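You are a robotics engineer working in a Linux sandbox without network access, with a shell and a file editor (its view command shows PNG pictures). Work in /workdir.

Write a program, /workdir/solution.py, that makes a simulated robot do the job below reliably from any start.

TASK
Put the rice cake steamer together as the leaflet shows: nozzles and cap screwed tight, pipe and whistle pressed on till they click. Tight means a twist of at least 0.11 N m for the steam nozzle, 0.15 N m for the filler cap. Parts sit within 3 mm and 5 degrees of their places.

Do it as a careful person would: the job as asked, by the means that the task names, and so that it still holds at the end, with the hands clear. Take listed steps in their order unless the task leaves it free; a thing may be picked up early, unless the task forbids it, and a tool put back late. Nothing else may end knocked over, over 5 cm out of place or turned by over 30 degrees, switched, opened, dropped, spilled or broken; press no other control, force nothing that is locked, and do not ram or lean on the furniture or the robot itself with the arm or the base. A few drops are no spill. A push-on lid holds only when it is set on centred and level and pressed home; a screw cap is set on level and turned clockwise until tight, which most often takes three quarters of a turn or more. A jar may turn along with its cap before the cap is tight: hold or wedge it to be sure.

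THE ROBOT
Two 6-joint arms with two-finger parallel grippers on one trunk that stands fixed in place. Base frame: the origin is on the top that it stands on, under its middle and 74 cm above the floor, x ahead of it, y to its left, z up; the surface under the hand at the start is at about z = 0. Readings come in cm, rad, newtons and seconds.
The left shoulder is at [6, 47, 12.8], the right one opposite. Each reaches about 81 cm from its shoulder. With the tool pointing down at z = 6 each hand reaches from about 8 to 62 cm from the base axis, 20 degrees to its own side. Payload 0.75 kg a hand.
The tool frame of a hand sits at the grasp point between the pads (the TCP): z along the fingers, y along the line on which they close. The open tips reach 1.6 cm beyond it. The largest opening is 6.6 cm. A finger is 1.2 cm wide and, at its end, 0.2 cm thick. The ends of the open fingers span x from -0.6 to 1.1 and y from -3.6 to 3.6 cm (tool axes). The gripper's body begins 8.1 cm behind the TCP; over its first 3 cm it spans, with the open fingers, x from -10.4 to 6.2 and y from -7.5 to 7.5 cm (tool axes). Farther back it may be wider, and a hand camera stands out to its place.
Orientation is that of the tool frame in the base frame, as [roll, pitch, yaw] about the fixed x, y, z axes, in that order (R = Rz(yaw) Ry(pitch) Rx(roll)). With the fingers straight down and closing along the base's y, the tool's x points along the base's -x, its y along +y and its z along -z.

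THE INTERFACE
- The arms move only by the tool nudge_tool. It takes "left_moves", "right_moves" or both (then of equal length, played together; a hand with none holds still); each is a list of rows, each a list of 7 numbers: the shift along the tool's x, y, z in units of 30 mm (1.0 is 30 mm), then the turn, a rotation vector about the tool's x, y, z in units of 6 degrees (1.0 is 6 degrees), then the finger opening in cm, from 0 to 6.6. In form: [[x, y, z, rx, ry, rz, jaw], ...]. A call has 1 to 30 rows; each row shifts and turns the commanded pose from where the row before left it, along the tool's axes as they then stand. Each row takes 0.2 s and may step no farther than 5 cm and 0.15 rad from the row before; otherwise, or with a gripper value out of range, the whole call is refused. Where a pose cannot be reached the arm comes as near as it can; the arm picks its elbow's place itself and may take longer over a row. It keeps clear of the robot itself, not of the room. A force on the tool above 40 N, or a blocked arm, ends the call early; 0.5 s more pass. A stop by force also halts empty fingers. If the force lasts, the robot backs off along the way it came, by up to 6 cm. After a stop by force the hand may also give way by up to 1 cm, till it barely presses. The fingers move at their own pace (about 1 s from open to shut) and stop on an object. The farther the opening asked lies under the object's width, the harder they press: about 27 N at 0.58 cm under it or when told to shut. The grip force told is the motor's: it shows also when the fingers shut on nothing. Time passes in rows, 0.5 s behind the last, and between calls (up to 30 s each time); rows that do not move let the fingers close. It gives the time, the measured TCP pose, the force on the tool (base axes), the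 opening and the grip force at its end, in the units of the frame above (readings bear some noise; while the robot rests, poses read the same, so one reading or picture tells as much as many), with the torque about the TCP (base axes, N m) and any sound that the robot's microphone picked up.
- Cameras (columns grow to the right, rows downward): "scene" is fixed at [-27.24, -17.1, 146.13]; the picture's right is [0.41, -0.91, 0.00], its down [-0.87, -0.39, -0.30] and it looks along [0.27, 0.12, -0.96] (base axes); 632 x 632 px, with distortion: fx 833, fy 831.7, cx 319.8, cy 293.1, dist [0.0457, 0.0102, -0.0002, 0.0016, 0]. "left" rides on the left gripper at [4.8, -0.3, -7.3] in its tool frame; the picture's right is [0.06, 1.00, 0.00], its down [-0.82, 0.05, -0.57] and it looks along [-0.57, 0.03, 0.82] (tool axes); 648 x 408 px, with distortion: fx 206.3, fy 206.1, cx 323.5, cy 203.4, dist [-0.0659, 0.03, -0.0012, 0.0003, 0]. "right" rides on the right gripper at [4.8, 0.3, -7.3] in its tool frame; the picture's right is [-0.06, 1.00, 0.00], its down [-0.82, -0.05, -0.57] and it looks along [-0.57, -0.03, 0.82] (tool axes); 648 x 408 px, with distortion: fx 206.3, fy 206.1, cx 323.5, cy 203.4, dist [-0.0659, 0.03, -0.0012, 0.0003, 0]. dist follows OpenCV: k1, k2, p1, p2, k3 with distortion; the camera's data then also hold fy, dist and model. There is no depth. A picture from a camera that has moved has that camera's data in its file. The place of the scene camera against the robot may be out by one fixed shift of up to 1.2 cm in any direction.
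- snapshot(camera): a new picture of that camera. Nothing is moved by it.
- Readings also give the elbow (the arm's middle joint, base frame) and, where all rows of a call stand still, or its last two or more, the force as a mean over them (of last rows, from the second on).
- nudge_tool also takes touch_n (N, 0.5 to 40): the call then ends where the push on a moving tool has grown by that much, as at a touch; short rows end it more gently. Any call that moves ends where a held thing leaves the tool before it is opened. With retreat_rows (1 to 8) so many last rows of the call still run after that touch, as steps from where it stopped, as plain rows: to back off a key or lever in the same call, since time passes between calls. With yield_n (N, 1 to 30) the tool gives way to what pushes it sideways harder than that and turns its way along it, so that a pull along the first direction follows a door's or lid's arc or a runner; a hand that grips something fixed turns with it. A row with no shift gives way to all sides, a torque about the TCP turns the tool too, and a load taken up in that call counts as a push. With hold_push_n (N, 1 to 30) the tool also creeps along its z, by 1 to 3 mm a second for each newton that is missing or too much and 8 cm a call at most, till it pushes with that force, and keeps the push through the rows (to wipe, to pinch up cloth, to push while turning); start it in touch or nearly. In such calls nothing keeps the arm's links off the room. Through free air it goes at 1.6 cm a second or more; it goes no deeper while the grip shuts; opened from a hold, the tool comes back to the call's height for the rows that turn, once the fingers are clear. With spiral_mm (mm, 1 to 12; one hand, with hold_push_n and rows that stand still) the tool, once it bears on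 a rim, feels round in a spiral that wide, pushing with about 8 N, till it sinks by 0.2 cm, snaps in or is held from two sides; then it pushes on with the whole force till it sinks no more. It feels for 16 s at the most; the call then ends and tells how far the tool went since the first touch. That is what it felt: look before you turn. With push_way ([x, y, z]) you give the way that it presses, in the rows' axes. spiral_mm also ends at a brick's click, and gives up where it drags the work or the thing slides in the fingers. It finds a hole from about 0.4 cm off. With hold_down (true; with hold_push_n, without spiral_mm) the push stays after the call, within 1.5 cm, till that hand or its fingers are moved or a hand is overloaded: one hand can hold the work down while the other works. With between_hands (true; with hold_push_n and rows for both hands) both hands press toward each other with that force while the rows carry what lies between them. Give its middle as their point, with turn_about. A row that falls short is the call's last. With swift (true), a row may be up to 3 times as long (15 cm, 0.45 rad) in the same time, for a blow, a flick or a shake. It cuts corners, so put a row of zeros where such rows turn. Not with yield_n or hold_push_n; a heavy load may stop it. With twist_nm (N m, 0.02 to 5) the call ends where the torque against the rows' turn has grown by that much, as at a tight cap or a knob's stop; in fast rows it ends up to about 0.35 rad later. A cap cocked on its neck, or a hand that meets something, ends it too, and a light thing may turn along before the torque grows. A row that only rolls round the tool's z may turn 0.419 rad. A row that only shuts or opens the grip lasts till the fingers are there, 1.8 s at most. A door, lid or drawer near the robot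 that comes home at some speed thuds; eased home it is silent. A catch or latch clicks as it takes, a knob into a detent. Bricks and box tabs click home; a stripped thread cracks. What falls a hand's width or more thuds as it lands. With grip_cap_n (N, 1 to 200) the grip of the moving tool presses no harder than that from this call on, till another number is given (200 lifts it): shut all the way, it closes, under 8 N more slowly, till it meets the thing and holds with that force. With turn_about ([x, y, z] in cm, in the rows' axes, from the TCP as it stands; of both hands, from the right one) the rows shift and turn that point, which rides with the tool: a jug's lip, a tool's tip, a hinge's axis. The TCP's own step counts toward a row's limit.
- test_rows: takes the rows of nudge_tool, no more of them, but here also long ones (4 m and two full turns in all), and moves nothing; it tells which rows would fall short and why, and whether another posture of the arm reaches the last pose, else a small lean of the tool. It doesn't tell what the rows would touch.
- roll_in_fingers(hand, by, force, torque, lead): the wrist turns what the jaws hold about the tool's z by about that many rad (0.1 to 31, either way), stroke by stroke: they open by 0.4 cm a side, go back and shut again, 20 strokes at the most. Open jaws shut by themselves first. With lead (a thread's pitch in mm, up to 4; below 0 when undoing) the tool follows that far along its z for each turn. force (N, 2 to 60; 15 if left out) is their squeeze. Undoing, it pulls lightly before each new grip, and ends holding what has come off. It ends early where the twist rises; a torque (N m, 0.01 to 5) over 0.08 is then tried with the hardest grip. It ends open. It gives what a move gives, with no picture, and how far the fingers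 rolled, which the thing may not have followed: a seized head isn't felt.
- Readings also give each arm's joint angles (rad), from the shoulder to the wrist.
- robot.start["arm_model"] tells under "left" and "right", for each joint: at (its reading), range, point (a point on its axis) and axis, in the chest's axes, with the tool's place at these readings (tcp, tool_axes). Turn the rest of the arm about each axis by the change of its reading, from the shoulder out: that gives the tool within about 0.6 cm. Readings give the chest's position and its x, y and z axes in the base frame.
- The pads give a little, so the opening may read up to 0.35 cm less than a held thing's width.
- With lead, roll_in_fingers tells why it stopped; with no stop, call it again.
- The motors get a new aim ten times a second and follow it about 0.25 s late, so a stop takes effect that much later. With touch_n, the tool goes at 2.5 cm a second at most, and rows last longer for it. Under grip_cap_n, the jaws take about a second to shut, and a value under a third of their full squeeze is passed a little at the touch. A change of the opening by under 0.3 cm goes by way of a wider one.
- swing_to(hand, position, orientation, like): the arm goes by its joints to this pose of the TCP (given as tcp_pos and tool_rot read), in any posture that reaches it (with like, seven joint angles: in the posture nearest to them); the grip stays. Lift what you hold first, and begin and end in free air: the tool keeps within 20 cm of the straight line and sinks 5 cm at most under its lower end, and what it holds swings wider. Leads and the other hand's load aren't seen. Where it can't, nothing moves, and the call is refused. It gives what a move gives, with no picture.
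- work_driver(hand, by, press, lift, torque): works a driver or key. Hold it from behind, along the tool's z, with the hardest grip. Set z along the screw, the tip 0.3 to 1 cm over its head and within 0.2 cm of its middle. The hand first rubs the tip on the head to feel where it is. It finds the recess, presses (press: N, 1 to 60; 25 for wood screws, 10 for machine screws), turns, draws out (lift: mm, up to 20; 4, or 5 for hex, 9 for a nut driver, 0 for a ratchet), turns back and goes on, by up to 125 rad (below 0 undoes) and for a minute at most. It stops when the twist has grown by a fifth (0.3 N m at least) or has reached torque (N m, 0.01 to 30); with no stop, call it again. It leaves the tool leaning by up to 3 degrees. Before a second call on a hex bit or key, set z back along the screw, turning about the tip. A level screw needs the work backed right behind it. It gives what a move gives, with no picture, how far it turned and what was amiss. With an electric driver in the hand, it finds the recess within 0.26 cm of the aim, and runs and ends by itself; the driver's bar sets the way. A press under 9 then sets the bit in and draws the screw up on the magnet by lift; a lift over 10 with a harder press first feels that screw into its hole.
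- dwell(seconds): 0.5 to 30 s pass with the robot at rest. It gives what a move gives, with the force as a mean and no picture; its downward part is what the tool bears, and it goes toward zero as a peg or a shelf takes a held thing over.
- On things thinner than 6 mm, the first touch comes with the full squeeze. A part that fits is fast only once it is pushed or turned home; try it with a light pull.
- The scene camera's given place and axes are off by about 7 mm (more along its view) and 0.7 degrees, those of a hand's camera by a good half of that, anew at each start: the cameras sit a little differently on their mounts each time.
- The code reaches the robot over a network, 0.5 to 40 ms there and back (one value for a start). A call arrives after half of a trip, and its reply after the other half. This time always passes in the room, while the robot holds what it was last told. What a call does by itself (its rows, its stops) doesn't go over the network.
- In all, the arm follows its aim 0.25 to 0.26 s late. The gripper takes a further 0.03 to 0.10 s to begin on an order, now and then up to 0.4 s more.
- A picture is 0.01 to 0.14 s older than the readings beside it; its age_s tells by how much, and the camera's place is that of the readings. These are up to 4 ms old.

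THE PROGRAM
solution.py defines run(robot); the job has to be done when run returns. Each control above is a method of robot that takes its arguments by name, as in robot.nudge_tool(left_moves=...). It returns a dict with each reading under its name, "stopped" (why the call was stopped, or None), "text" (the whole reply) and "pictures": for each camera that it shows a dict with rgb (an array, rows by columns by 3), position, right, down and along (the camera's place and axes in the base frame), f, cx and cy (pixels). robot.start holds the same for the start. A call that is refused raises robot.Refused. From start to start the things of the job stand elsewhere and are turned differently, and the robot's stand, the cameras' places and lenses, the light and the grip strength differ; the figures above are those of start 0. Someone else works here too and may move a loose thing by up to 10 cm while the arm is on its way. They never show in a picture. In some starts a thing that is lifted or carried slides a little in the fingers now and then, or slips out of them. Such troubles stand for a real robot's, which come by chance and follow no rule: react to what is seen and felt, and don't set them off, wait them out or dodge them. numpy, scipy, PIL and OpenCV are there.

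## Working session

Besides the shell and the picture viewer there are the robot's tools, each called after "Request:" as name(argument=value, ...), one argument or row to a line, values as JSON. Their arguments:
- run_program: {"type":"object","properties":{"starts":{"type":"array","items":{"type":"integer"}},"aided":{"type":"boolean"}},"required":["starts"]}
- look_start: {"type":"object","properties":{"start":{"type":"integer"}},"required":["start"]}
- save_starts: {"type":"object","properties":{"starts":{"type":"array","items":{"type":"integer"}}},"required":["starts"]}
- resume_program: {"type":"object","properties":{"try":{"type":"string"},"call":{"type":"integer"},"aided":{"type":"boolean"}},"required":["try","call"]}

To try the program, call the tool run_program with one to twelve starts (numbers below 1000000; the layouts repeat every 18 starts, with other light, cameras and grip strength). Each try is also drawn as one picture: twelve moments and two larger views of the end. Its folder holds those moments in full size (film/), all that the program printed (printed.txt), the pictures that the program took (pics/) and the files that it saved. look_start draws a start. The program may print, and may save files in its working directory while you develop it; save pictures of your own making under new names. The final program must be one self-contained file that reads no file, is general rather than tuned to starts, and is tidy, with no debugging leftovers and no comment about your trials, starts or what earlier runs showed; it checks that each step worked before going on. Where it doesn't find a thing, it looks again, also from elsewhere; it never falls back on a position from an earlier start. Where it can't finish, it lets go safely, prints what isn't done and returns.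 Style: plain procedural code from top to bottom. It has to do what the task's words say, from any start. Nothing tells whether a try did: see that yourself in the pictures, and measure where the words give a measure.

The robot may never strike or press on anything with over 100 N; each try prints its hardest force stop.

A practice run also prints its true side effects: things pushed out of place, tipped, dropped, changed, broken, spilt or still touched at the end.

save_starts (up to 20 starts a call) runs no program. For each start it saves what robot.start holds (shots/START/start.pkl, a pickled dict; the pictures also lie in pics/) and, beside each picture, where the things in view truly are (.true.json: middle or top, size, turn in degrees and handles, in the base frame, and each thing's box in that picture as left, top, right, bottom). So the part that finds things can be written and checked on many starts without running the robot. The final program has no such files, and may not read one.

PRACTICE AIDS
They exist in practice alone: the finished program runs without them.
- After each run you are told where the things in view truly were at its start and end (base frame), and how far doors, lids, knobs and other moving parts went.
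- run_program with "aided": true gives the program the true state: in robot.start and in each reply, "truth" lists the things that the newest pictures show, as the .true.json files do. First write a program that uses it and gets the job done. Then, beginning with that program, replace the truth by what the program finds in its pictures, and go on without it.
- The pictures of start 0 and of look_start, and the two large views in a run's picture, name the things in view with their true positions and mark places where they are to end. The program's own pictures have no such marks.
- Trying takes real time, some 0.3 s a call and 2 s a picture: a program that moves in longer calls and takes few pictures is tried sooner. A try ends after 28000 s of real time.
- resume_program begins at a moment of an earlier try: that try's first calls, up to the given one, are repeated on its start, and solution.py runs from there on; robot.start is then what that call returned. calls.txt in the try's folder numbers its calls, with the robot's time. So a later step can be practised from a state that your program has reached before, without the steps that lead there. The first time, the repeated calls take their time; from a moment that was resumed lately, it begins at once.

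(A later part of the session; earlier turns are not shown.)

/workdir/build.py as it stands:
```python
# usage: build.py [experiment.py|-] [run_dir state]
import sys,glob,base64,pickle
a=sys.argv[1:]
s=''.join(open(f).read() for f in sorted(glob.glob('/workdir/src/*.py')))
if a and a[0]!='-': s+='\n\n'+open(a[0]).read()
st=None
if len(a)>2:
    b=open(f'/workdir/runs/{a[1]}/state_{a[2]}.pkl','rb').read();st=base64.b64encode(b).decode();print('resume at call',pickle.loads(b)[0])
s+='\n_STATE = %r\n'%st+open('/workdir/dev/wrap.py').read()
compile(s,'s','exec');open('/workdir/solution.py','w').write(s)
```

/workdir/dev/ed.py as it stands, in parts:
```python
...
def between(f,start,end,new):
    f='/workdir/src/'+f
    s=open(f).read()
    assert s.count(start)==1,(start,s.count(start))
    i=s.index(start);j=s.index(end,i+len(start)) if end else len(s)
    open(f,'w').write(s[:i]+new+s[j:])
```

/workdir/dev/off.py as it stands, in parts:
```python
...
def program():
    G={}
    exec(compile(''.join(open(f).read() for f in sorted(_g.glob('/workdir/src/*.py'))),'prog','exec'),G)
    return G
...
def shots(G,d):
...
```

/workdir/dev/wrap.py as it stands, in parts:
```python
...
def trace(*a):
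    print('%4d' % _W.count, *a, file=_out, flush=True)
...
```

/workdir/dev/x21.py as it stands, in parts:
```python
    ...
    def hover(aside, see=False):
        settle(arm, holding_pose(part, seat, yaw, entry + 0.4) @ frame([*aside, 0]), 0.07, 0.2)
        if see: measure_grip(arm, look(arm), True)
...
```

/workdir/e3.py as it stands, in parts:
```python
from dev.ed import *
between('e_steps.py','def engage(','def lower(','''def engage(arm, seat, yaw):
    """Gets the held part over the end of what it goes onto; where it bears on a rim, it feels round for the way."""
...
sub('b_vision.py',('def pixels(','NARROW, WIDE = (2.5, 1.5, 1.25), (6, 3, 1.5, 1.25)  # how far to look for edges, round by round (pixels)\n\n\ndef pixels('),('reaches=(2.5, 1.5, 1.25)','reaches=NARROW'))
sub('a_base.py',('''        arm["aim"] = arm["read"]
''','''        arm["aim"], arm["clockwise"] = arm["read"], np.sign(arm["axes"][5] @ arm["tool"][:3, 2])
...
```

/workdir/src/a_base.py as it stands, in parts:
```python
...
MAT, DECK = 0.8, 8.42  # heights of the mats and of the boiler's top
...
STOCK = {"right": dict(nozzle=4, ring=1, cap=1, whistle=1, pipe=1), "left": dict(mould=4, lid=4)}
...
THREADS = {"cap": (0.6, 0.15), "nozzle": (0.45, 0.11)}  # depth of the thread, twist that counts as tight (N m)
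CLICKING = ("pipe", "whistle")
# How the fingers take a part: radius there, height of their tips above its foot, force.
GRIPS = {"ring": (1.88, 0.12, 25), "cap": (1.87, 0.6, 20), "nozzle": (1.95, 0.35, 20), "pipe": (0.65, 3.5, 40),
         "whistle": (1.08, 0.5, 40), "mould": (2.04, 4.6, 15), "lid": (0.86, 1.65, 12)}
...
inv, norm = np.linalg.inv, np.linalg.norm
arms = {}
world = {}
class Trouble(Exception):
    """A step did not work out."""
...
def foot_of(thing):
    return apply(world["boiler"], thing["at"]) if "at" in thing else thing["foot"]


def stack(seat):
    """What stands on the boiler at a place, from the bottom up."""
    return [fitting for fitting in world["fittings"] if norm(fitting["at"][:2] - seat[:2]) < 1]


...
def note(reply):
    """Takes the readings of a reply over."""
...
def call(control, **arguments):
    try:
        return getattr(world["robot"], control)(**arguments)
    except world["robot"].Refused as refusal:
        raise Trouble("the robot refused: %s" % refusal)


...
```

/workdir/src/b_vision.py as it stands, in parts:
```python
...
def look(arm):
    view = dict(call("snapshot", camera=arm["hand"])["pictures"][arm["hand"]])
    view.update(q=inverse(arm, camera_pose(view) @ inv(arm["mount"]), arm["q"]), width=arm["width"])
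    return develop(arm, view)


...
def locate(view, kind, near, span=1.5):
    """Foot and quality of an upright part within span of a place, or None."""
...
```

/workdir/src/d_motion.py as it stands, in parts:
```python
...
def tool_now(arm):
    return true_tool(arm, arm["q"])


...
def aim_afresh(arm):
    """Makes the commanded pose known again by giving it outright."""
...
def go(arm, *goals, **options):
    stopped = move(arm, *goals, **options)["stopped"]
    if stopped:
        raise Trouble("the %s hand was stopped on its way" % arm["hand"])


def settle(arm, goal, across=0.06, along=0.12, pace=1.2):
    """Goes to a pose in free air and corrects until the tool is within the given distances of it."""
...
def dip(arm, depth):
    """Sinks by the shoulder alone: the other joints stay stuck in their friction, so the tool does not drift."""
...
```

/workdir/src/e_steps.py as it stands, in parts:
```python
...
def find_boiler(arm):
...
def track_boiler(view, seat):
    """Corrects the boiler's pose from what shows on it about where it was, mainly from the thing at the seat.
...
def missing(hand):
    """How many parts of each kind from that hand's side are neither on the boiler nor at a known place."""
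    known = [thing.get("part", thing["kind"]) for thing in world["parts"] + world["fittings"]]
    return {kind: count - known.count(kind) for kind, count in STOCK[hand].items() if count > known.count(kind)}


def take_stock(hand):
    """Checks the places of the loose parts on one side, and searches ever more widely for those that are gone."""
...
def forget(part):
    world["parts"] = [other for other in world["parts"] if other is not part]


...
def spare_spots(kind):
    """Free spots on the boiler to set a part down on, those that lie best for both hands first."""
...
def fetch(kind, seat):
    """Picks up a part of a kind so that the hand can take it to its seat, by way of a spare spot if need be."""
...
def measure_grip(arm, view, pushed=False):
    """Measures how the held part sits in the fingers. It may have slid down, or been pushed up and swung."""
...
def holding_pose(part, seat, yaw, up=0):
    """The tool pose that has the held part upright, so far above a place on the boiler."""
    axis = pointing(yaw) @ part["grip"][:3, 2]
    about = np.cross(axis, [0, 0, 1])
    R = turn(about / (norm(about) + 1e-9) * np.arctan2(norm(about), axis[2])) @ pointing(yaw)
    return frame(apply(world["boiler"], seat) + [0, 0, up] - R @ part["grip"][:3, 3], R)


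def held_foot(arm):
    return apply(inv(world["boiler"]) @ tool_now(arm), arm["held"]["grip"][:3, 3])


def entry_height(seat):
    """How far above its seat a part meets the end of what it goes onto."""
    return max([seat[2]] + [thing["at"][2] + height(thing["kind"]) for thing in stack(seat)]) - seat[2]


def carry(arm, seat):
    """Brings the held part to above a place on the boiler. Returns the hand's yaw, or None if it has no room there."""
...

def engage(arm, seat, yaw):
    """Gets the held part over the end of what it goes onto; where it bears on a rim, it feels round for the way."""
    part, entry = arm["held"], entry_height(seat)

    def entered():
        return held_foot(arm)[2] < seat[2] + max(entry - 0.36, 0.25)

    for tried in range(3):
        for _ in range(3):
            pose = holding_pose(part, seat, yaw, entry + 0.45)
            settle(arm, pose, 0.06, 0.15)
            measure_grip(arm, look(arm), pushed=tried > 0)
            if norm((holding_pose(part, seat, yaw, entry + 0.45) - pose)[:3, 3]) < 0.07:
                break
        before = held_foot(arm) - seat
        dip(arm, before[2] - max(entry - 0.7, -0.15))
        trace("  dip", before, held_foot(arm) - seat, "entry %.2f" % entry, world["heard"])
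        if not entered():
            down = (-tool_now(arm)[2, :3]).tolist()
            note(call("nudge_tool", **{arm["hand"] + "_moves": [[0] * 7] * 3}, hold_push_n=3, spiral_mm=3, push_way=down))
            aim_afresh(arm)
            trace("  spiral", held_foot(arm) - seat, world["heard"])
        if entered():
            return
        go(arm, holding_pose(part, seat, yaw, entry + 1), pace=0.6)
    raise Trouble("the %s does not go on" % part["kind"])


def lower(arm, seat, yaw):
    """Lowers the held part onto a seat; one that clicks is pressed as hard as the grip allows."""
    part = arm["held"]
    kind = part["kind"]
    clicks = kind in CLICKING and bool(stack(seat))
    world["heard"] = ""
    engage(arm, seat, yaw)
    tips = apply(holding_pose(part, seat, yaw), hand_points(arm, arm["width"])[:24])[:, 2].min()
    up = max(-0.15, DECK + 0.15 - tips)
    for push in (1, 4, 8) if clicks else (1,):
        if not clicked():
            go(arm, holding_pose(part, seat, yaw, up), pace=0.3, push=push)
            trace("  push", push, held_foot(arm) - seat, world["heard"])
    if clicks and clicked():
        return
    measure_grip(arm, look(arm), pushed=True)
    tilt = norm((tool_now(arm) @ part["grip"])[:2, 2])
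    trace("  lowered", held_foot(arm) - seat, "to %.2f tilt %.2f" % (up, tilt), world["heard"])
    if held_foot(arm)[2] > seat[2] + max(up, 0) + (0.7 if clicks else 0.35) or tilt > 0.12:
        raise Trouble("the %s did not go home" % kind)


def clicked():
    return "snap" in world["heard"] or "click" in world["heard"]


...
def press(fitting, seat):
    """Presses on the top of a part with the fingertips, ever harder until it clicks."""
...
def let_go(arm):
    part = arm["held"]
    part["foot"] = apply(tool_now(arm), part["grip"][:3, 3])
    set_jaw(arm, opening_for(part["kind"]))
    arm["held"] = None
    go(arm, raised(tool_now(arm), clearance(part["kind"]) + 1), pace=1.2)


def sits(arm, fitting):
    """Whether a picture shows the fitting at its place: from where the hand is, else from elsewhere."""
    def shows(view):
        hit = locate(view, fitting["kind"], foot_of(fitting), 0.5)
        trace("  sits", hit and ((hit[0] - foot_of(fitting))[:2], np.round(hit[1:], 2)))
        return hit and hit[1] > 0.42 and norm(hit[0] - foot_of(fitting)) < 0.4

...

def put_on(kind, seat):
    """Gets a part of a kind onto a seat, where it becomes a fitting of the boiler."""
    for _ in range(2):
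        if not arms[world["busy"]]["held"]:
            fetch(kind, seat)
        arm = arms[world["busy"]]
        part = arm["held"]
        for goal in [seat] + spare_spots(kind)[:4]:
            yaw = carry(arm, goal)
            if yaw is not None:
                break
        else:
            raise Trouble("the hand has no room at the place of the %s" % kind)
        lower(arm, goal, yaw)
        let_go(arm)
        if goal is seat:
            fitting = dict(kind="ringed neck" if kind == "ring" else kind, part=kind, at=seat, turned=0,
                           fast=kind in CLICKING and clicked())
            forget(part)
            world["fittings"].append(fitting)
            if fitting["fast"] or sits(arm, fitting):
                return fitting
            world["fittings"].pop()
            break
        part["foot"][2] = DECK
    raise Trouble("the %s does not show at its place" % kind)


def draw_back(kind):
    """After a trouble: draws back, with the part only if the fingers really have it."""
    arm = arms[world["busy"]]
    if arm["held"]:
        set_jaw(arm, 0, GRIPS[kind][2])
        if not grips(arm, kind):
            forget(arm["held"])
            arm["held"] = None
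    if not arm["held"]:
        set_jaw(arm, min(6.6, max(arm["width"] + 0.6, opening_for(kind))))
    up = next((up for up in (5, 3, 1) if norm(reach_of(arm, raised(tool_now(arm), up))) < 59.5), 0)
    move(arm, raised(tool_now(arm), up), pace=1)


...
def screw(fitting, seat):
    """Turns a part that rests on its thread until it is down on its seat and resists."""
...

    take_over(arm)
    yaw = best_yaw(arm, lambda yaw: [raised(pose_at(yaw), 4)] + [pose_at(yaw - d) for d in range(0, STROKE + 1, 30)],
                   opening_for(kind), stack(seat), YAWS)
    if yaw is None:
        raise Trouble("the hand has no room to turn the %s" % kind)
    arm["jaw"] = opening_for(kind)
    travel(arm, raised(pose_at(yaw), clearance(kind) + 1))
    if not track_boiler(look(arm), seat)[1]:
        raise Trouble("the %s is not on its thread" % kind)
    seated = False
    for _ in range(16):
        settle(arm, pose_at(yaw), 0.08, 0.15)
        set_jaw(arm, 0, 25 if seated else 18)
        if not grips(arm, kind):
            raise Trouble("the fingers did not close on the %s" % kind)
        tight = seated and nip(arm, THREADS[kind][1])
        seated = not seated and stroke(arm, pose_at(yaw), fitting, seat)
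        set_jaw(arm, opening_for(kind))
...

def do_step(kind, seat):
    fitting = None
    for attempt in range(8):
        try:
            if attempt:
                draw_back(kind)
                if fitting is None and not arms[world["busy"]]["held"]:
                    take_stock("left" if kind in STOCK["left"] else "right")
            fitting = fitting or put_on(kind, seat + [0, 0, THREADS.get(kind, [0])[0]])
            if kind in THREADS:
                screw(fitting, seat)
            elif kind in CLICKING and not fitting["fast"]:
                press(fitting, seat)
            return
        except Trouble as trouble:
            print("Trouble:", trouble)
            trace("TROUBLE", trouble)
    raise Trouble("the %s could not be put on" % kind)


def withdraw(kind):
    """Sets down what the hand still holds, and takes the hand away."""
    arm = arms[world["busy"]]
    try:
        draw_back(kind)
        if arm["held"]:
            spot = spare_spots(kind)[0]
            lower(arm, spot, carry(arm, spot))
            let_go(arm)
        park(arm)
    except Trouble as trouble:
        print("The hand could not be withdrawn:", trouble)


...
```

```bash
cd /workdir; cat > t54.py <<'E'
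# seat check: quality of the true top thing vs. the thing that is yet to come, for snapshots near the seat
from dev.off import *
G=program();G['trace']=lambda *a:0;P={};N={}
nxt={'neck':('ringed neck',0),'ringed neck':('cap',1.1),'stud':('nozzle',.45),'spigot':('pipe',0),'pipe':('whistle',5.4),'nozzle':('mould',1.17),'mould':('lid',7.37)}
for d in sys.argv[1:]:
  for n,arm,v in shots(G,d):
    w=G['world']
    if n<66 or w['boiler'] is None or arm['held'] or arm['width']<arm['jaw']-.3 or arm['jaw']==0: continue
    for f in G['in_sight']():
        foot=G['foot_of'](f);dist=np.linalg.norm(foot-v['eye'][:3,3])
        if dist>22: continue
        pose=G['frame'](foot)
        if G['fit'](v,f['kind'],pose,np.zeros(6))[2]<.6: continue
        h=G['locate'](v,f['kind'],foot,1);P.setdefault(f['kind'],[]).append((h[1],h[3]) if h else (0,0))
        if f['kind'] in nxt:
            k,z=nxt[f['kind']];h=G['locate'](v,k,np.r_[foot[:2],G['DECK']+z],1);N.setdefault(k,[]).append((h[1],h[3]) if h else (0,0))
            if h and h[1]>.42: print('false',d,n,k,np.round(h[1:],2),h[0][:2]-foot[:2],'%.0f'%dist)
for k in P: a=np.array(P[k]);print(k,len(a),'pos q',np.percentile(a[:,0],[5,25,50]),'>.42: %.2f'%np.mean(a[:,0]>.42),'neg',len(N.get(k,[])),k in N and np.percentile(np.array(N[k])[:,0],[50,90,100]))
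E
time python3 t54.py 032_start{9,12,20,22,25,31} | tail -50
```

```text
false 032_start25 802 lid [0.51 1.   0.33] [0.13 0.17] 19
stud 61 pos q [0.62 0.74 0.81] >.42: 0.98 neg 0 False
ringed neck 6 pos q [0.63 0.64 0.67] >.42: 1.00 neg 0 False
cap 29 pos q [0.51 0.56 0.59] >.42: 1.00 neg 6 [0.16 0.34 0.34]
nozzle 97 pos q [0.55 0.64 0.68] >.42: 0.98 neg 61 [0. 0. 0.]
spigot 14 pos q [0.66 0.77 0.8 ] >.42: 1.00 neg 0 False
whistle 27 pos q [0.52 0.61 0.69] >.42: 1.00 neg 0 False
mould 33 pos q [0.63 0.67 0.72] >.42: 1.00 neg 97 [0.  0.  0.3]
lid 26 pos q [0.59 0.65 0.69] >.42: 1.00 neg 33 [0.35 0.42 0.51]
real	0m23.593s
user	0m22.782s
sys	0m0.529s
```

```bash
cd /workdir; cat > e4.py <<'E'
from dev.ed import *
between('e_steps.py','def engage(','def lower(','''def hover(arm, seat, yaw, pushed=False):
    """Centres the held part just above what it is to go onto."""
    for _ in range(3):
        pose = holding_pose(arm["held"], seat, yaw, entry_height(seat) + 0.5)
        settle(arm, pose, 0.06, 0.15)
        measure_grip(arm, look(arm), pushed)
        if norm((holding_pose(arm["held"], seat, yaw, entry_height(seat) + 0.5) - pose)[:3, 3]) < 0.07:
            return


def engage(arm, seat, yaw):
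    """Gets a snug part over the end of what it goes onto; where it bears on a rim, it feels round for the way."""
    part, entry = arm["held"], entry_height(seat)

    def entered():
        return held_foot(arm)[2] < seat[2] + max(entry - 0.36, 0.25)

    for _ in range(3):
        before = held_foot(arm) - seat
        dip(arm, held_foot(arm)[2] - seat[2] - max(entry - 0.75, -0.2))
        trace("  dip", before, held_foot(arm) - seat, "entry %.2f" % entry, world["heard"])
        if not entered():
            down = (-tool_now(arm)[2, :3]).tolist()
            note(call("nudge_tool", **{arm["hand"] + "_moves": [[0] * 7] * 3}, hold_push_n=3, spiral_mm=3, push_way=down))
            aim_afresh(arm)
            if not clicked():
                measure_grip(arm, look(arm), pushed=True)
            trace("  spiral", held_foot(arm) - seat, world["heard"])
        if entered() or clicked():
            return
        go(arm, holding_pose(part, seat, yaw, entry + 1), pace=0.6)
        hover(arm, seat, yaw, pushed=True)
    raise Trouble("the %s does not go on" % part["kind"])


''')
sub('e_steps.py',('''    world["heard"] = ""
    engage(arm, seat, yaw)
''','''    hover(arm, seat, yaw)
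    world["heard"] = ""
    if kind in SNUG and stack(seat):
        engage(arm, seat, yaw)
'''),('''    if not track_boiler(look(arm), seat)[1]:
        raise Trouble("the %s is not on its thread" % kind)
''','''    if track_boiler(look(arm), seat)[0] == 0:
        raise Trouble("the %s is not in sight" % kind)
'''),('''        hit = locate(view, fitting["kind"], foot_of(fitting), 0.5)
''','''        hit = locate(view, fitting["kind"], foot_of(fitting), 1)
'''),('''hit[1] > 0.42 and norm(hit[0] - foot_of(fitting)) < 0.4''','''hit[1] > 0.42 and hit[3] > 0.4'''))
sub('a_base.py',('CLICKING = ("pipe", "whistle")\n','CLICKING = ("pipe", "whistle")\nSNUG = ("ring", "cap", "nozzle", "pipe", "whistle")\n'))
between('e_steps.py','def put_on(','def draw_back(','''def put_on(fitting):
    """Gets a part onto its seat, setting it down for the other hand first if this one cannot get there."""
    kind, seat = fitting["part"], fitting["at"]
    for _ in range(2):
        if not arms[world["busy"]]["held"]:
            fetch(kind, seat)
        arm = arms[world["busy"]]
        part = arm["held"]
        for goal in [seat] + spare_spots(kind)[:4]:
            yaw = carry(arm, goal)
            if yaw is not None:
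                break
        else:
            raise Trouble("the hand has no room at the place of the %s" % kind)
        lower(arm, goal, yaw)
        let_go(arm)
        if goal is seat:
            fitting.update(turned=0, fast=kind in CLICKING and clicked())
            shows = fitting["fast"] or sits(arm, fitting)
            forget(part)
            if shows:
                return world["fittings"].append(fitting)
            break
        part["foot"][2] = DECK
    raise Trouble("the %s does not show at its place" % kind)


''')
between('e_steps.py','def do_step(','def withdraw(','''def recover(fitting):
    """After a trouble: finds out anew where the boiler is, and whether the part is in the hand, in place or loose."""
    kind = fitting["part"]
    hand, arm = "left" if kind in STOCK["left"] else "right", arms[world["busy"]]
    draw_back(kind)
    if not arm["held"]:
        find_boiler(arm)
        shows = (fitted(fitting) or kind in missing(hand)) and sits(arm, fitting)
        world["fittings"] = [other for other in world["fittings"] if other is not fitting] + [fitting] * bool(shows)
        if not shows:
            take_stock(hand)


def fitted(fitting):
    return any(other is fitting for other in world["fittings"])


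def do_step(kind, seat):
    fitting = dict(kind="ringed neck" if kind == "ring" else kind, part=kind, turned=0, fast=False,
                   at=seat + [0, 0, THREADS[kind][0] if kind in THREADS else 0])
    for attempt in range(8):
        try:
            if attempt:
                recover(fitting)
            if not fitted(fitting):
                put_on(fitting)
            if kind in THREADS:
                screw(fitting, seat)
            elif kind in CLICKING and not fitting["fast"]:
                press(fitting, seat)
            return
        except Trouble as trouble:
            print("Trouble:", trouble)
            trace("TROUBLE", trouble)
    raise Trouble("the %s could not be put on" % kind)


''')
E
python3 e4.py; python3 build.py -
```

```text
(no output)
```

Request:
run_program(
  starts=[24,26,27,28,29,30,32,33,34,35,36,37],
  aided=true,
)

```text
start 24: the program ran to its end; ended at 2073 s after 1345 calls; force stops 0; side effects: none; picture: runs/033_start24/film.png
truly, at the start (base frame, cm): boiler middle [16.2, -1.8, 5.1], turned -84.0 degrees; bamboo mould middle [27.7, 29.8, 4.3], turned 81.0 degrees; mould lid middle [26.4, 21.9, 2.4], turned 81.0 degrees; bamboo mould middle [20.4, 31.0, 4.3], turned 81.0 degrees; mould lid middle [19.1, 23.1, 2.4], turned 81.0 degrees; bamboo mould middle [13.1, 32.2, 4.3], turned 81.0 degrees; mould lid middle [11.8, 24.3, 2.4], turned 81.0 degrees; bamboo mould middle [5.8, 33.4, 4.3], turned 81.0 degrees; mould lid middle [4.5, 25.5, 2.4], turned 81.0 degrees; sealing ring middle [3.7, -33.5, 1.9], turned 90.0 degrees; steam nozzle middle [25.9, -25.5, 2.1], turned 90.0 degrees; steam nozzle middle [18.5, -25.5, 2.1], turned 90.0 degrees; steam nozzle middle [11.1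, -25.5, 2.1], turned 90.0 degrees; steam nozzle middle [3.7, -25.5, 2.1], turned 90.0 degrees; filler cap middle [11.1, -33.5, 1.8], turned 90.0 degrees; whistle pipe middle [25.9, -33.5, 4.1], turned 90.0 degrees
truly, at the end (base frame, cm): boiler middle [16.1, -1.9, 5.1], turned -84.0 degrees; bamboo mould middle [42.1, 42.4, 2.1], turned -27.0 degrees; mould lid middle [26.4, 21.9, 2.4], turned 81.0 degrees; bamboo mould middle [13.7, -12.0, 13.1], turned 106.0 degrees; mould lid middle [19.1, 23.1, 2.4], turned 81.0 degrees; bamboo mould middle [13.1, -5.5, 13.1], turned 169.0 degrees; mould lid middle [11.8, 24.3, 2.4], turned 81.0 degrees; bamboo mould middle [12.3, 1.1, 13.1], turned 39.0 degrees; mould lid middle [4.5, 25.5, 2.4], turned 81.0 degrees; sealing ring middle [19.5, 5.1, 8.7], turned -79.0 degrees; steam nozzle middle [11.8, 7.6, 9.7], turned 114.0 degrees; steam nozzle middle [12.4, 1.1, 9.7], turned 52.0 degrees; steam nozzle middle [13.1, -5.5, 9.7], turned 48.0 degrees; steam nozzle middle [13.7, -12.1, 9.7], turned 29.0 degrees; filler cap middle [19.5, 5.1, 9.9], turned -8.0 degrees; whistle pipe middle [20.8, -8.0, 11.7], turned 107.0 degrees
Trouble: the cap is not where it was
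Trouble: the left hand was stopped on its way
Trouble: no mould was found within reach
Trouble: no mould was found within reach
Trouble: no mould was found within reach
Trouble: no mould was found within reach
Trouble: no mould was found within reach
Trouble: no mould was found within reach
Trouble: no mould was found within reach
Trouble: no mould was found within reach
Stopped: the mould could not be put on. Not done: mould, lid, lid, lid, lid.

start 26: the program ran to its end; ended at 1385 s after 747 calls; force stops 0; side effects: none; picture: runs/033_start26/film.png
truly, at the start (base frame, cm): boiler middle [14.1, 2.0, 5.1], turned -88.0 degrees; bamboo mould middle [24.4, 32.8, 4.3], turned 89.0 degrees; mould lid middle [24.3, 24.8, 2.4], turned 89.0 degrees; bamboo mould middle [17.0, 32.9, 4.3], turned 89.0 degrees; mould lid middle [16.9, 24.9, 2.4], turned 89.0 degrees; bamboo mould middle [9.6, 33.0, 4.3], turned 89.0 degrees; mould lid middle [9.5, 25.0, 2.4], turned 89.0 degrees; bamboo mould middle [2.2, 33.1, 4.3], turned 89.0 degrees; mould lid middle [2.1, 25.1, 2.4], turned 89.0 degrees; sealing ring middle [5.4, -29.4, 1.9], turned 88.0 degrees; steam nozzle middle [27.9, -22.3, 2.1], turned 88.0 degrees; steam nozzle middle [20.5, -22.0, 2.1], turned 88.0 degrees; steam nozzle middle [13.1, -21.7, 2.1], turned 88.0 degrees; steam nozzle middle [5.8, -21.4, 2.1], turned 88.0 degrees; filler cap middle [12.8, -29.7, 1.8], turned 88.0 degrees; whistle pipe middle [27.6, -30.3, 4.1], turned 88.0 degrees
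truly, at the end (base frame, cm): boiler middle [14.3, 1.7, 5.1], turned -89.0 degrees; bamboo mould middle [11.2, -8.3, 13.1], turned 41.0 degrees; mould lid middle [11.3, -8.3, 17.4], turned 53.0 degrees; bamboo mould middle [11.0, -1.6, 13.1], turned 113.0 degrees; mould lid middle [11.1, -1.6, 17.4], turned 66.0 degrees; bamboo mould middle [10.9, 5.0, 13.1], turned 132.0 degrees; mould lid middle [10.9, 4.9, 17.4], turned 136.0 degrees; bamboo mould middle [10.7, 11.5, 13.1], turned 165.0 degrees; mould lid middle [10.8, 11.5, 17.4], turned 161.0 degrees; sealing ring middle [18.1, 8.4, 8.7], turned -50.0 degrees; steam nozzle middle [10.7, 11.6, 9.7], turned 111.0 degrees; steam nozzle middle [10.8, 5.0, 9.7], turned 52.0 degrees; steam nozzle middle [11.0, -1.6, 9.7], turned 100.0 degrees; steam nozzle middle [11.1, -8.2, 9.7], turned 75.0 degrees; filler cap middle [18.2, 8.4, 9.9], turned 13.0 degrees; whistle pipe middle [18.4, -4.8, 11.7], turned 8.0 degrees

start 27: the program ran to its end; ended at 1385 s after 814 calls; force stops 0; side effects: none; picture: runs/033_start27/film.png
truly, at the start (base frame, cm): boiler middle [17.3, 3.0, 5.1], turned -93.0 degrees; bamboo mould middle [26.1, 35.7, 4.3], turned 89.0 degrees; mould lid middle [26.0, 27.7, 2.4], turned 89.0 degrees; bamboo mould middle [18.7, 35.8, 4.3], turned 89.0 degrees; mould lid middle [18.6, 27.8, 2.4], turned 89.0 degrees; bamboo mould middle [11.6, 35.5, 4.3], turned 82.0 degrees; mould lid middle [11.2, 27.9, 2.4], turned 89.0 degrees; bamboo mould middle [4.0, 32.1, 4.3], turned 107.0 degrees; mould lid middle [3.8, 28.0, 2.4], turned 89.0 degrees; sealing ring middle [4.5, -30.1, 1.9], turned 91.0 degrees; steam nozzle middle [26.6, -21.7, 2.1], turned 91.0 degrees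; steam nozzle middle [19.2, -21.8, 2.1], turned 91.0 degrees; steam nozzle middle [11.8, -22.0, 2.1], turned 91.0 degrees; steam nozzle middle [4.4, -22.1, 2.1], turned 91.0 degrees; filler cap middle [11.9, -30.0, 1.8], turned 91.0 degrees; whistle pipe middle [26.7, -29.7, 4.1], turned 91.0 degrees
truly, at the end (base frame, cm): boiler middle [17.6, 3.0, 5.1], turned -94.0 degrees; bamboo mould middle [13.5, -6.5, 13.1], turned 35.0 degrees; mould lid middle [13.5, -6.5, 17.4], turned 32.0 degrees; bamboo mould middle [13.9, 0.0, 13.1], turned 91.0 degrees; mould lid middle [13.8, 0.0, 17.4], turned 119.0 degrees; bamboo mould middle [14.5, 6.6, 13.1], turned 119.0 degrees; mould lid middle [14.4, 6.5, 17.4], turned 131.0 degrees; bamboo mould middle [15.1, 13.2, 13.1], turned 173.0 degrees; mould lid middle [15.0, 13.2, 17.4], turned 155.0 degrees; sealing ring middle [22.0, 9.3, 8.7], turned -152.0 degrees; steam nozzle middle [15.0, 13.2, 9.7], turned 118.0 degrees; steam nozzle middle [14.5, 6.6, 9.7], turned 109.0 degrees; steam nozzle middle [13.9, 0.0, 9.7], turned 82.0 degrees; steam nozzle middle [13.4, -6.6, 9.7], turned 37.0 degrees; filler cap middle [22.1, 9.3, 9.9], turned 177.0 degrees; whistle pipe middle [21.1, -3.9, 11.7], turned 109.0 degrees
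Trouble: the lid is not where it was

start 28: the program ran to its end; ended at 1410 s after 830 calls; force stops 0; side effects: none; picture: runs/033_start28/film.png
truly, at the start (base frame, cm): boiler middle [16.8, 2.5, 5.1], turned -89.0 degrees; bamboo mould middle [28.3, 35.7, 4.3], turned 89.0 degrees; mould lid middle [28.2, 27.7, 2.4], turned 89.0 degrees; bamboo mould middle [20.9, 35.8, 4.3], turned 89.0 degrees; mould lid middle [20.8, 27.8, 2.4], turned 89.0 degrees; bamboo mould middle [13.5, 35.9, 4.3], turned 89.0 degrees; mould lid middle [13.4, 27.9, 2.4], turned 89.0 degrees; bamboo mould middle [8.5, 32.4, 4.3], turned 84.0 degrees; mould lid middle [6.0, 28.0, 2.4], turned 89.0 degrees; sealing ring middle [5.8, -29.9, 1.9], turned 92.0 degrees; steam nozzle middle [27.6, -20.9, 2.1], turned 92.0 degrees; steam nozzle middle [20.2, -21.2, 2.1], turned 92.0 degrees; steam nozzle middle [12.8, -21.5, 2.1], turned 92.0 degrees; steam nozzle middle [5.4, -21.9, 2.1], turned 92.0 degrees; filler cap middle [13.2, -29.5, 1.8], turned 92.0 degrees; whistle pipe middle [27.9, -28.9, 4.1], turned 92.0 degrees
truly, at the end (base frame, cm): boiler middle [16.6, 2.9, 5.1], turned -89.0 degrees; bamboo mould middle [13.5, -7.0, 13.1], turned 35.0 degrees; mould lid middle [13.4, -6.9, 17.4], turned -20.0 degrees; bamboo mould middle [13.3, -0.4, 13.1], turned 90.0 degrees; mould lid middle [13.3, -0.4, 17.4], turned 125.0 degrees; bamboo mould middle [13.1, 6.1, 13.1], turned 113.0 degrees; mould lid middle [13.1, 6.2, 17.4], turned 125.0 degrees; bamboo mould middle [13.0, 12.8, 13.1], turned 127.0 degrees; mould lid middle [13.0, 12.8, 17.4], turned 144.0 degrees; sealing ring middle [20.5, 9.7, 8.7], turned -64.0 degrees; steam nozzle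 middle [13.0, 12.8, 9.7], turned 116.0 degrees; steam nozzle middle [13.2, 6.2, 9.7], turned 116.0 degrees; steam nozzle middle [13.3, -0.4, 9.7], turned 85.0 degrees; steam nozzle middle [13.4, -7.0, 9.7], turned 45.0 degrees; filler cap middle [20.5, 9.6, 9.9], turned 12.0 degrees; whistle pipe middle [20.7, -3.6, 11.7], turned 74.0 degrees
Trouble: the right hand was stopped on its way
Trouble: the lid is not where it was

start 29: the program ran to its end; ended at 1352 s after 820 calls; force stops 0; side effects: none; picture: runs/033_start29/film.png
truly, at the start (base frame, cm): boiler middle [16.3, -1.3, 5.1], turned -94.0 degrees; bamboo mould middle [28.2, 30.6, 4.3], turned 82.0 degrees; mould lid middle [27.0, 22.6, 2.4], turned 82.0 degrees; bamboo mould middle [20.8, 31.6, 4.3], turned 82.0 degrees; mould lid middle [19.7, 23.7, 2.4], turned 82.0 degrees; bamboo mould middle [13.5, 32.6, 4.3], turned 82.0 degrees; mould lid middle [12.4, 24.7, 2.4], turned 82.0 degrees; bamboo mould middle [6.2, 33.7, 4.3], turned 82.0 degrees; mould lid middle [5.1, 25.8, 2.4], turned 82.0 degrees; sealing ring middle [6.3, -34.1, 1.9], turned 91.0 degrees; steam nozzle middle [28.3, -25.7, 2.1], turned 91.0 degrees; steam nozzle middle [20.9, -25.8, 2.1], turned 91.0 degrees; steam nozzle middle [13.5, -26.0, 2.1], turned 91.0 degrees; steam nozzle middle [6.1, -26.1, 2.1], turned 91.0 degrees; filler cap middle [13.7, -34.0, 1.8], turned 91.0 degrees; whistle pipe middle [28.4, -33.7, 4.1], turned 91.0 degrees
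truly, at the end (base frame, cm): boiler middle [16.5, -1.4, 5.1], turned -95.0 degrees; bamboo mould middle [12.2, -10.9, 13.1], turned -27.0 degrees; mould lid middle [12.1, -10.9, 17.4], turned 46.0 degrees; bamboo mould middle [12.7, -4.3, 13.1], turned 48.0 degrees; mould lid middle [12.7, -4.3, 17.4], turned 58.0 degrees; bamboo mould middle [13.5, 2.2, 13.1], turned 112.0 degrees; mould lid middle [13.4, 2.2, 17.4], turned 124.0 degrees; bamboo mould middle [14.0, 8.8, 13.1], turned 134.0 degrees; mould lid middle [13.9, 8.8, 17.4], turned 142.0 degrees; sealing ring middle [21.0, 4.9, 8.7], turned -172.0 degrees; steam nozzle middle [14.0, 8.8, 9.7], turned 129.0 degrees; steam nozzle middle [13.4, 2.2, 9.7], turned 122.0 degrees; steam nozzle middle [12.8, -4.3, 9.7], turned 102.0 degrees; steam nozzle middle [12.2, -10.9, 9.7], turned 37.0 degrees; filler cap middle [21.1, 4.9, 9.9], turned -63.0 degrees; whistle pipe middle [19.9, -8.3, 11.7], turned 1.0 degrees

start 30: the program ran to its end; ended at 1372 s after 894 calls; force stops 0; side effects: none; picture: runs/033_start30/film.png
truly, at the start (base frame, cm): boiler middle [17.5, -3.3, 5.1], turned -91.0 degrees; bamboo mould middle [24.3, 31.2, 4.3], turned 86.0 degrees; mould lid middle [23.7, 23.2, 2.4], turned 86.0 degrees; bamboo mould middle [16.9, 31.7, 4.3], turned 86.0 degrees; mould lid middle [16.4, 23.7, 2.4], turned 86.0 degrees; bamboo mould middle [9.5, 32.2, 4.3], turned 86.0 degrees; mould lid middle [9.0, 24.2, 2.4], turned 86.0 degrees; bamboo mould middle [2.1, 32.6, 4.3], turned 86.0 degrees; mould lid middle [1.6, 24.7, 2.4], turned 86.0 degrees; sealing ring middle [4.1, -34.1, 1.9], turned 92.0 degrees; steam nozzle middle [26.0, -25.5, 2.1], turned 92.0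 degrees; steam nozzle middle [18.6, -25.7, 2.1], turned 92.0 degrees; steam nozzle middle [11.2, -25.9, 2.1], turned 92.0 degrees; steam nozzle middle [3.8, -26.1, 2.1], turned 92.0 degrees; filler cap middle [11.5, -33.9, 1.8], turned 92.0 degrees; whistle pipe middle [26.2, -33.5, 4.1], turned 92.0 degrees
truly, at the end (base frame, cm): boiler middle [17.4, -3.1, 5.1], turned -91.0 degrees; bamboo mould middle [20.9, -3.4, 11.9], turned 97.0 degrees; mould lid middle [23.7, 23.2, 2.4], turned 86.0 degrees; bamboo mould middle [16.9, 31.7, 4.3], turned 86.0 degrees; mould lid middle [16.4, 23.7, 2.4], turned 86.0 degrees; bamboo mould middle [9.5, 32.2, 4.3], turned 86.0 degrees; mould lid middle [9.0, 24.2, 2.4], turned 86.0 degrees; bamboo mould middle [2.1, 32.6, 4.3], turned 86.0 degrees; mould lid middle [1.6, 24.7, 2.4], turned 86.0 degrees; sealing ring middle [21.5, 3.4, 8.7], turned 156.0 degrees; steam nozzle middle [14.2, 6.9, 9.7], turned 163.0 degrees; steam nozzle middle [14.1, 0.3, 9.7], turned 110.0 degrees; steam nozzle middle [13.9, -6.3, 9.7], turned 49.0 degrees; steam nozzle middle [13.8, -12.9, 9.7], turned 73.0 degrees; filler cap middle [21.5, 3.4, 9.9], turned -139.0 degrees; whistle pipe middle [21.3, -9.8, 11.7], turned 8.0 degrees
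Trouble: the nozzle is not where it was
Trouble: the place of the mould is not in sight
Trouble: the place of the mould is not in sight
Trouble: the place of the mould is not in sight
Trouble: the place of the mould is not in sight
Trouble: the place of the mould is not in sight
Trouble: the place of the mould is not in sight
Trouble: the place of the mould is not in sight
Trouble: the place of the mould is not in sight
Stopped: the mould could not be put on. Not done: mould, mould, mould, mould, lid, lid, lid, lid.

start 32: the program ran to its end; ended at 1342 s after 761 calls; force stops 0; side effects: none; picture: runs/033_start32/film.png
truly, at the start (base frame, cm): boiler middle [14.0, 2.2, 5.1], turned -89.0 degrees; bamboo mould middle [24.0, 34.7, 4.3], turned 94.0 degrees; mould lid middle [24.5, 26.7, 2.4], turned 94.0 degrees; bamboo mould middle [16.6, 34.2, 4.3], turned 94.0 degrees; mould lid middle [17.1, 26.2, 2.4], turned 94.0 degrees; bamboo mould middle [9.2, 33.7, 4.3], turned 94.0 degrees; mould lid middle [9.8, 25.7, 2.4], turned 94.0 degrees; bamboo mould middle [1.8, 33.2, 4.3], turned 94.0 degrees; mould lid middle [2.4, 25.2, 2.4], turned 94.0 degrees; sealing ring middle [6.2, -28.0, 1.9], turned 90.0 degrees; steam nozzle middle [28.4, -20.0, 2.1], turned 90.0 degrees; steam nozzle middle [21.0, -20.0, 2.1], turned 90.0 degrees; steam nozzle middle [13.6, -20.0, 2.1], turned 90.0 degrees; steam nozzle middle [6.2, -20.0, 2.1], turned 90.0 degrees; filler cap middle [13.6, -28.0, 1.8], turned 90.0 degrees; whistle pipe middle [28.4, -28.0, 4.1], turned 90.0 degrees
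truly, at the end (base frame, cm): boiler middle [13.7, 3.1, 5.1], turned -89.0 degrees; bamboo mould middle [10.4, -6.9, 13.1], turned 29.0 degrees; mould lid middle [10.4, -6.8, 17.4], turned 36.0 degrees; bamboo mould middle [10.3, -0.3, 13.1], turned 112.0 degrees; mould lid middle [10.3, -0.4, 17.4], turned 124.0 degrees; bamboo mould middle [10.2, 6.3, 13.1], turned 140.0 degrees; mould lid middle [10.3, 6.3, 17.4], turned 124.0 degrees; bamboo mould middle [10.1, 12.8, 13.1], turned 170.0 degrees; mould lid middle [10.1, 12.7, 17.4], turned 166.0 degrees; sealing ring middle [17.5, 9.8, 8.7], turned 62.0 degrees; steam nozzle middle [10.1, 12.9, 9.7], turned 119.0 degrees; steam nozzle middle [10.2, 6.3, 9.7], turned 131.0 degrees; steam nozzle middle [10.4, -0.3, 9.7], turned 54.0 degrees; steam nozzle middle [10.5, -6.9, 9.7], turned 84.0 degrees; filler cap middle [17.6, 9.7, 9.9], turned 86.0 degrees; whistle pipe middle [17.8, -3.5, 11.7], turned 14.0 degrees

start 33: the program ran to its end; ended at 1377 s after 784 calls; force stops 0; side effects: none; picture: runs/033_start33/film.png
truly, at the start (base frame, cm): boiler middle [16.1, 3.4, 5.1], turned -100.0 degrees; bamboo mould middle [27.2, 36.0, 4.3], turned 91.0 degrees; mould lid middle [27.3, 28.0, 2.4], turned 91.0 degrees; bamboo mould middle [19.8, 35.9, 4.3], turned 91.0 degrees; mould lid middle [19.9, 27.9, 2.4], turned 91.0 degrees; bamboo mould middle [12.4, 35.8, 4.3], turned 91.0 degrees; mould lid middle [12.5, 27.8, 2.4], turned 91.0 degrees; bamboo mould middle [6.2, 32.8, 4.3], turned 69.0 degrees; mould lid middle [5.1, 27.6, 2.4], turned 91.0 degrees; sealing ring middle [4.4, -28.4, 1.9], turned 87.0 degrees; steam nozzle middle [26.9, -21.5, 2.1], turned 87.0 degrees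; steam nozzle middle [19.5, -21.1, 2.1], turned 87.0 degrees; steam nozzle middle [12.1, -20.8, 2.1], turned 87.0 degrees; steam nozzle middle [4.7, -20.4, 2.1], turned 87.0 degrees; filler cap middle [11.8, -28.8, 1.8], turned 87.0 degrees; whistle pipe middle [26.5, -29.5, 4.1], turned 87.0 degrees
truly, at the end (base frame, cm): boiler middle [16.3, 3.4, 5.1], turned -100.0 degrees; bamboo mould middle [11.2, -5.6, 13.1], turned 19.0 degrees; mould lid middle [11.3, -5.7, 17.4], turned 37.0 degrees; bamboo mould middle [12.3, 0.8, 13.1], turned 80.0 degrees; mould lid middle [12.4, 0.7, 17.4], turned 103.0 degrees; bamboo mould middle [13.5, 7.4, 13.1], turned 115.0 degrees; mould lid middle [13.6, 7.3, 17.4], turned 127.0 degrees; bamboo mould middle [14.6, 13.7, 13.1], turned 111.0 degrees; mould lid middle [14.7, 13.7, 17.4], turned 139.0 degrees; sealing ring middle [21.3, 9.2, 8.7], turned -58.0 degrees; steam nozzle middle [14.7, 13.8, 9.7], turned 118.0 degrees; steam nozzle middle [13.5, 7.3, 9.7], turned 111.0 degrees; steam nozzle middle [12.3, 0.8, 9.7], turned 94.0 degrees; steam nozzle middle [11.1, -5.7, 9.7], turned 75.0 degrees; filler cap middle [21.4, 9.2, 9.9], turned 6.0 degrees; whistle pipe middle [19.0, -3.8, 11.7], turned 102.0 degrees

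start 34: the program ran to its end; ended at 1325 s after 798 calls; force stops 0; side effects: none; picture: runs/033_start34/film.png
truly, at the start (base frame, cm): boiler middle [15.5, -2.0, 5.1], turned -88.0 degrees; bamboo mould middle [24.1, 30.4, 4.3], turned 83.0 degrees; mould lid middle [23.2, 22.5, 2.4], turned 83.0 degrees; bamboo mould middle [16.8, 31.3, 4.3], turned 83.0 degrees; mould lid middle [15.8, 23.3, 2.4], turned 83.0 degrees; bamboo mould middle [9.4, 32.1, 4.3], turned 83.0 degrees; mould lid middle [8.5, 24.2, 2.4], turned 83.0 degrees; bamboo mould middle [2.1, 33.0, 4.3], turned 83.0 degrees; mould lid middle [1.1, 25.0, 2.4], turned 83.0 degrees; sealing ring middle [3.3, -34.2, 1.9], turned 88.0 degrees; steam nozzle middle [25.8, -26.8, 2.1], turned 88.0 degrees; steam nozzle middle [18.4, -26.6, 2.1], turned 88.0 degrees; steam nozzle middle [11.0, -26.4, 2.1], turned 88.0 degrees; steam nozzle middle [3.6, -26.2, 2.1], turned 88.0 degrees; filler cap middle [10.7, -34.4, 1.8], turned 88.0 degrees; whistle pipe middle [25.5, -34.8, 4.1], turned 88.0 degrees
truly, at the end (base frame, cm): boiler middle [15.7, -2.5, 5.1], turned -90.0 degrees; bamboo mould middle [12.3, -12.4, 13.1], turned 6.0 degrees; mould lid middle [12.3, -12.4, 17.4], turned 48.0 degrees; bamboo mould middle [12.4, -5.8, 13.1], turned -19.0 degrees; mould lid middle [12.3, -5.8, 17.4], turned 65.0 degrees; bamboo mould middle [12.3, 0.8, 13.1], turned 127.0 degrees; mould lid middle [12.3, 0.8, 17.4], turned 131.0 degrees; bamboo mould middle [12.3, 7.4, 13.1], turned 162.0 degrees; mould lid middle [12.3, 7.3, 17.4], turned 155.0 degrees; sealing ring middle [19.7, 4.2, 8.7], turned -87.0 degrees; steam nozzle middle [12.3, 7.4, 9.7], turned 125.0 degrees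; steam nozzle middle [12.3, 0.8, 9.7], turned 112.0 degrees; steam nozzle middle [12.4, -5.8, 9.7], turned 47.0 degrees; steam nozzle middle [12.4, -12.4, 9.7], turned 34.0 degrees; filler cap middle [19.7, 4.2, 9.9], turned -130.0 degrees; whistle pipe middle [19.8, -9.0, 11.7], turned 118.0 degrees

start 35: the program ran to its end; ended at 1368 s after 771 calls; force stops 0; side effects: none; picture: runs/033_start35/film.png
truly, at the start (base frame, cm): boiler middle [18.2, 2.3, 5.1], turned -91.0 degrees; bamboo mould middle [26.4, 34.7, 4.3], turned 89.0 degrees; mould lid middle [26.4, 26.7, 2.4], turned 89.0 degrees; bamboo mould middle [19.0, 34.8, 4.3], turned 89.0 degrees; mould lid middle [19.0, 26.8, 2.4], turned 89.0 degrees; bamboo mould middle [11.6, 34.9, 4.3], turned 89.0 degrees; mould lid middle [11.6, 26.9, 2.4], turned 89.0 degrees; bamboo mould middle [4.7, 33.8, 4.3], turned 79.0 degrees; mould lid middle [4.2, 26.9, 2.4], turned 89.0 degrees; sealing ring middle [4.3, -30.6, 1.9], turned 96.0 degrees; steam nozzle middle [25.6, -20.4, 2.1], turned 96.0 degrees; steam nozzle middle [18.2, -21.1, 2.1], turned 96.0 degrees; steam nozzle middle [10.9, -21.9, 2.1], turned 96.0 degrees; steam nozzle middle [3.5, -22.7, 2.1], turned 96.0 degrees; filler cap middle [11.7, -29.9, 1.8], turned 96.0 degrees; whistle pipe middle [26.4, -28.3, 4.1], turned 96.0 degrees
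truly, at the end (base frame, cm): boiler middle [18.0, 2.5, 5.1], turned -92.0 degrees; bamboo mould middle [14.3, -7.2, 13.1], turned 41.0 degrees; mould lid middle [14.2, -7.2, 17.4], turned 47.0 degrees; bamboo mould middle [14.5, -0.7, 13.1], turned 97.0 degrees; mould lid middle [14.4, -0.7, 17.4], turned 65.0 degrees; bamboo mould middle [14.7, 5.9, 13.1], turned 120.0 degrees; mould lid middle [14.7, 6.0, 17.4], turned 126.0 degrees; bamboo mould middle [14.9, 12.5, 13.1], turned 136.0 degrees; mould lid middle [14.9, 12.5, 17.4], turned 155.0 degrees; sealing ring middle [22.2, 9.0, 8.7], turned -153.0 degrees; steam nozzle middle [15.0, 12.5, 9.7], turned 93.0 degrees; steam nozzle middle [14.8, 5.9, 9.7], turned 99.0 degrees; steam nozzle middle [14.5, -0.7, 9.7], turned 60.0 degrees; steam nozzle middle [14.3, -7.3, 9.7], turned 42.0 degrees; filler cap middle [22.3, 9.0, 9.9], turned -169.0 degrees; whistle pipe middle [21.8, -4.2, 11.7], turned 114.0 degrees

start 36: the program ran to its end; ended at 1299 s after 725 calls; force stops 0; side effects: none; picture: runs/033_start36/film.png
truly, at the start (base frame, cm): boiler middle [18.2, -1.2, 5.1], turned -88.0 degrees; bamboo mould middle [25.2, 30.8, 4.3], turned 83.0 degrees; mould lid middle [24.2, 22.9, 2.4], turned 83.0 degrees; bamboo mould middle [17.9, 31.7, 4.3], turned 83.0 degrees; mould lid middle [16.9, 23.8, 2.4], turned 83.0 degrees; bamboo mould middle [10.5, 32.6, 4.3], turned 83.0 degrees; mould lid middle [9.5, 24.7, 2.4], turned 83.0 degrees; bamboo mould middle [3.2, 33.5, 4.3], turned 83.0 degrees; mould lid middle [2.2, 25.6, 2.4], turned 83.0 degrees; sealing ring middle [4.8, -33.0, 1.9], turned 86.0 degrees; steam nozzle middle [27.5, -26.6, 2.1], turned 86.0 degrees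; steam nozzle middle [20.2, -26.1, 2.1], turned 86.0 degrees; steam nozzle middle [12.8, -25.6, 2.1], turned 86.0 degrees; steam nozzle middle [5.4, -25.0, 2.1], turned 86.0 degrees; filler cap middle [12.2, -33.5, 1.8], turned 86.0 degrees; whistle pipe middle [27.0, -34.6, 4.1], turned 86.0 degrees
truly, at the end (base frame, cm): boiler middle [18.2, -1.1, 5.1], turned -88.0 degrees; bamboo mould middle [15.2, -11.2, 13.1], turned 5.0 degrees; mould lid middle [15.2, -11.1, 17.4], turned 48.0 degrees; bamboo mould middle [14.9, -4.5, 13.1], turned -19.0 degrees; mould lid middle [14.8, -4.4, 17.4], turned 71.0 degrees; bamboo mould middle [14.6, 2.1, 13.1], turned 129.0 degrees; mould lid middle [14.6, 2.1, 17.4], turned 137.0 degrees; bamboo mould middle [14.5, 8.7, 13.1], turned 155.0 degrees; mould lid middle [14.4, 8.8, 17.4], turned 161.0 degrees; sealing ring middle [21.9, 5.6, 8.7], turned -91.0 degrees; steam nozzle middle [14.4, 8.6, 9.7], turned 131.0 degrees; steam nozzle middle [14.7, 2.0, 9.7], turned 48.0 degrees; steam nozzle middle [14.9, -4.6, 9.7], turned 41.0 degrees; steam nozzle middle [15.2, -11.2, 9.7], turned 17.0 degrees; filler cap middle [21.9, 5.6, 9.9], turned -138.0 degrees; whistle pipe middle [22.4, -7.6, 11.7], turned -174.0 degrees

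start 37: the program ran to its end; ended at 1753 s after 1154 calls; force stops 0; side effects: none; picture: runs/033_start37/film.png
truly, at the start (base frame, cm): boiler middle [18.5, 2.5, 5.1], turned -94.0 degrees; bamboo mould middle [26.9, 36.5, 4.3], turned 93.0 degrees; mould lid middle [27.3, 28.5, 2.4], turned 93.0 degrees; bamboo mould middle [19.5, 36.1, 4.3], turned 93.0 degrees; mould lid middle [19.9, 28.1, 2.4], turned 93.0 degrees; bamboo mould middle [12.1, 35.6, 4.3], turned 93.0 degrees; mould lid middle [12.6, 27.7, 2.4], turned 93.0 degrees; bamboo mould middle [5.6, 33.2, 4.3], turned 76.0 degrees; mould lid middle [5.2, 27.2, 2.4], turned 93.0 degrees; sealing ring middle [6.0, -29.6, 1.9], turned 94.0 degrees; steam nozzle middle [27.6, -20.1, 2.1], turned 94.0 degrees; steam nozzle middle [20.2, -20.6, 2.1], turned 94.0 degrees; steam nozzle middle [12.8, -21.1, 2.1], turned 94.0 degrees; steam nozzle middle [5.4, -21.6, 2.1], turned 94.0 degrees; filler cap middle [13.4, -29.1, 1.8], turned 94.0 degrees; whistle pipe middle [28.1, -28.1, 4.1], turned 94.0 degrees
truly, at the end (base frame, cm): boiler middle [18.7, 2.3, 5.1], turned -96.0 degrees; bamboo mould middle [14.3, -7.2, 13.1], turned 43.0 degrees; mould lid middle [14.3, -7.2, 17.4], turned 51.0 degrees; bamboo mould middle [15.0, -0.7, 13.1], turned 93.0 degrees; mould lid middle [15.1, -0.7, 17.4], turned 64.0 degrees; bamboo mould middle [15.6, 6.0, 13.1], turned 128.0 degrees; mould lid middle [15.7, 6.0, 17.4], turned 130.0 degrees; bamboo mould middle [16.2, 12.5, 13.1], turned 134.0 degrees; mould lid middle [16.3, 12.5, 17.4], turned 153.0 degrees; sealing ring middle [23.4, 8.5, 8.6], turned -151.0 degrees; steam nozzle middle [16.3, 12.5, 9.7], turned 113.0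 degrees; steam nozzle middle [15.7, 5.9, 9.7], turned 97.0 degrees; steam nozzle middle [15.0, -0.6, 9.7], turned 79.0 degrees; steam nozzle middle [14.4, -7.2, 9.7], turned 25.0 degrees; filler cap middle [23.3, 8.5, 9.9], turned 105.0 degrees; whistle pipe middle [22.1, -4.6, 11.7], turned 84.0 degrees
Trouble: the cap is not where it was
Trouble: the cap does not get tight
Trouble: the cap does not get tight
Trouble: the cap does not get tight
Trouble: the mould did not go home
```

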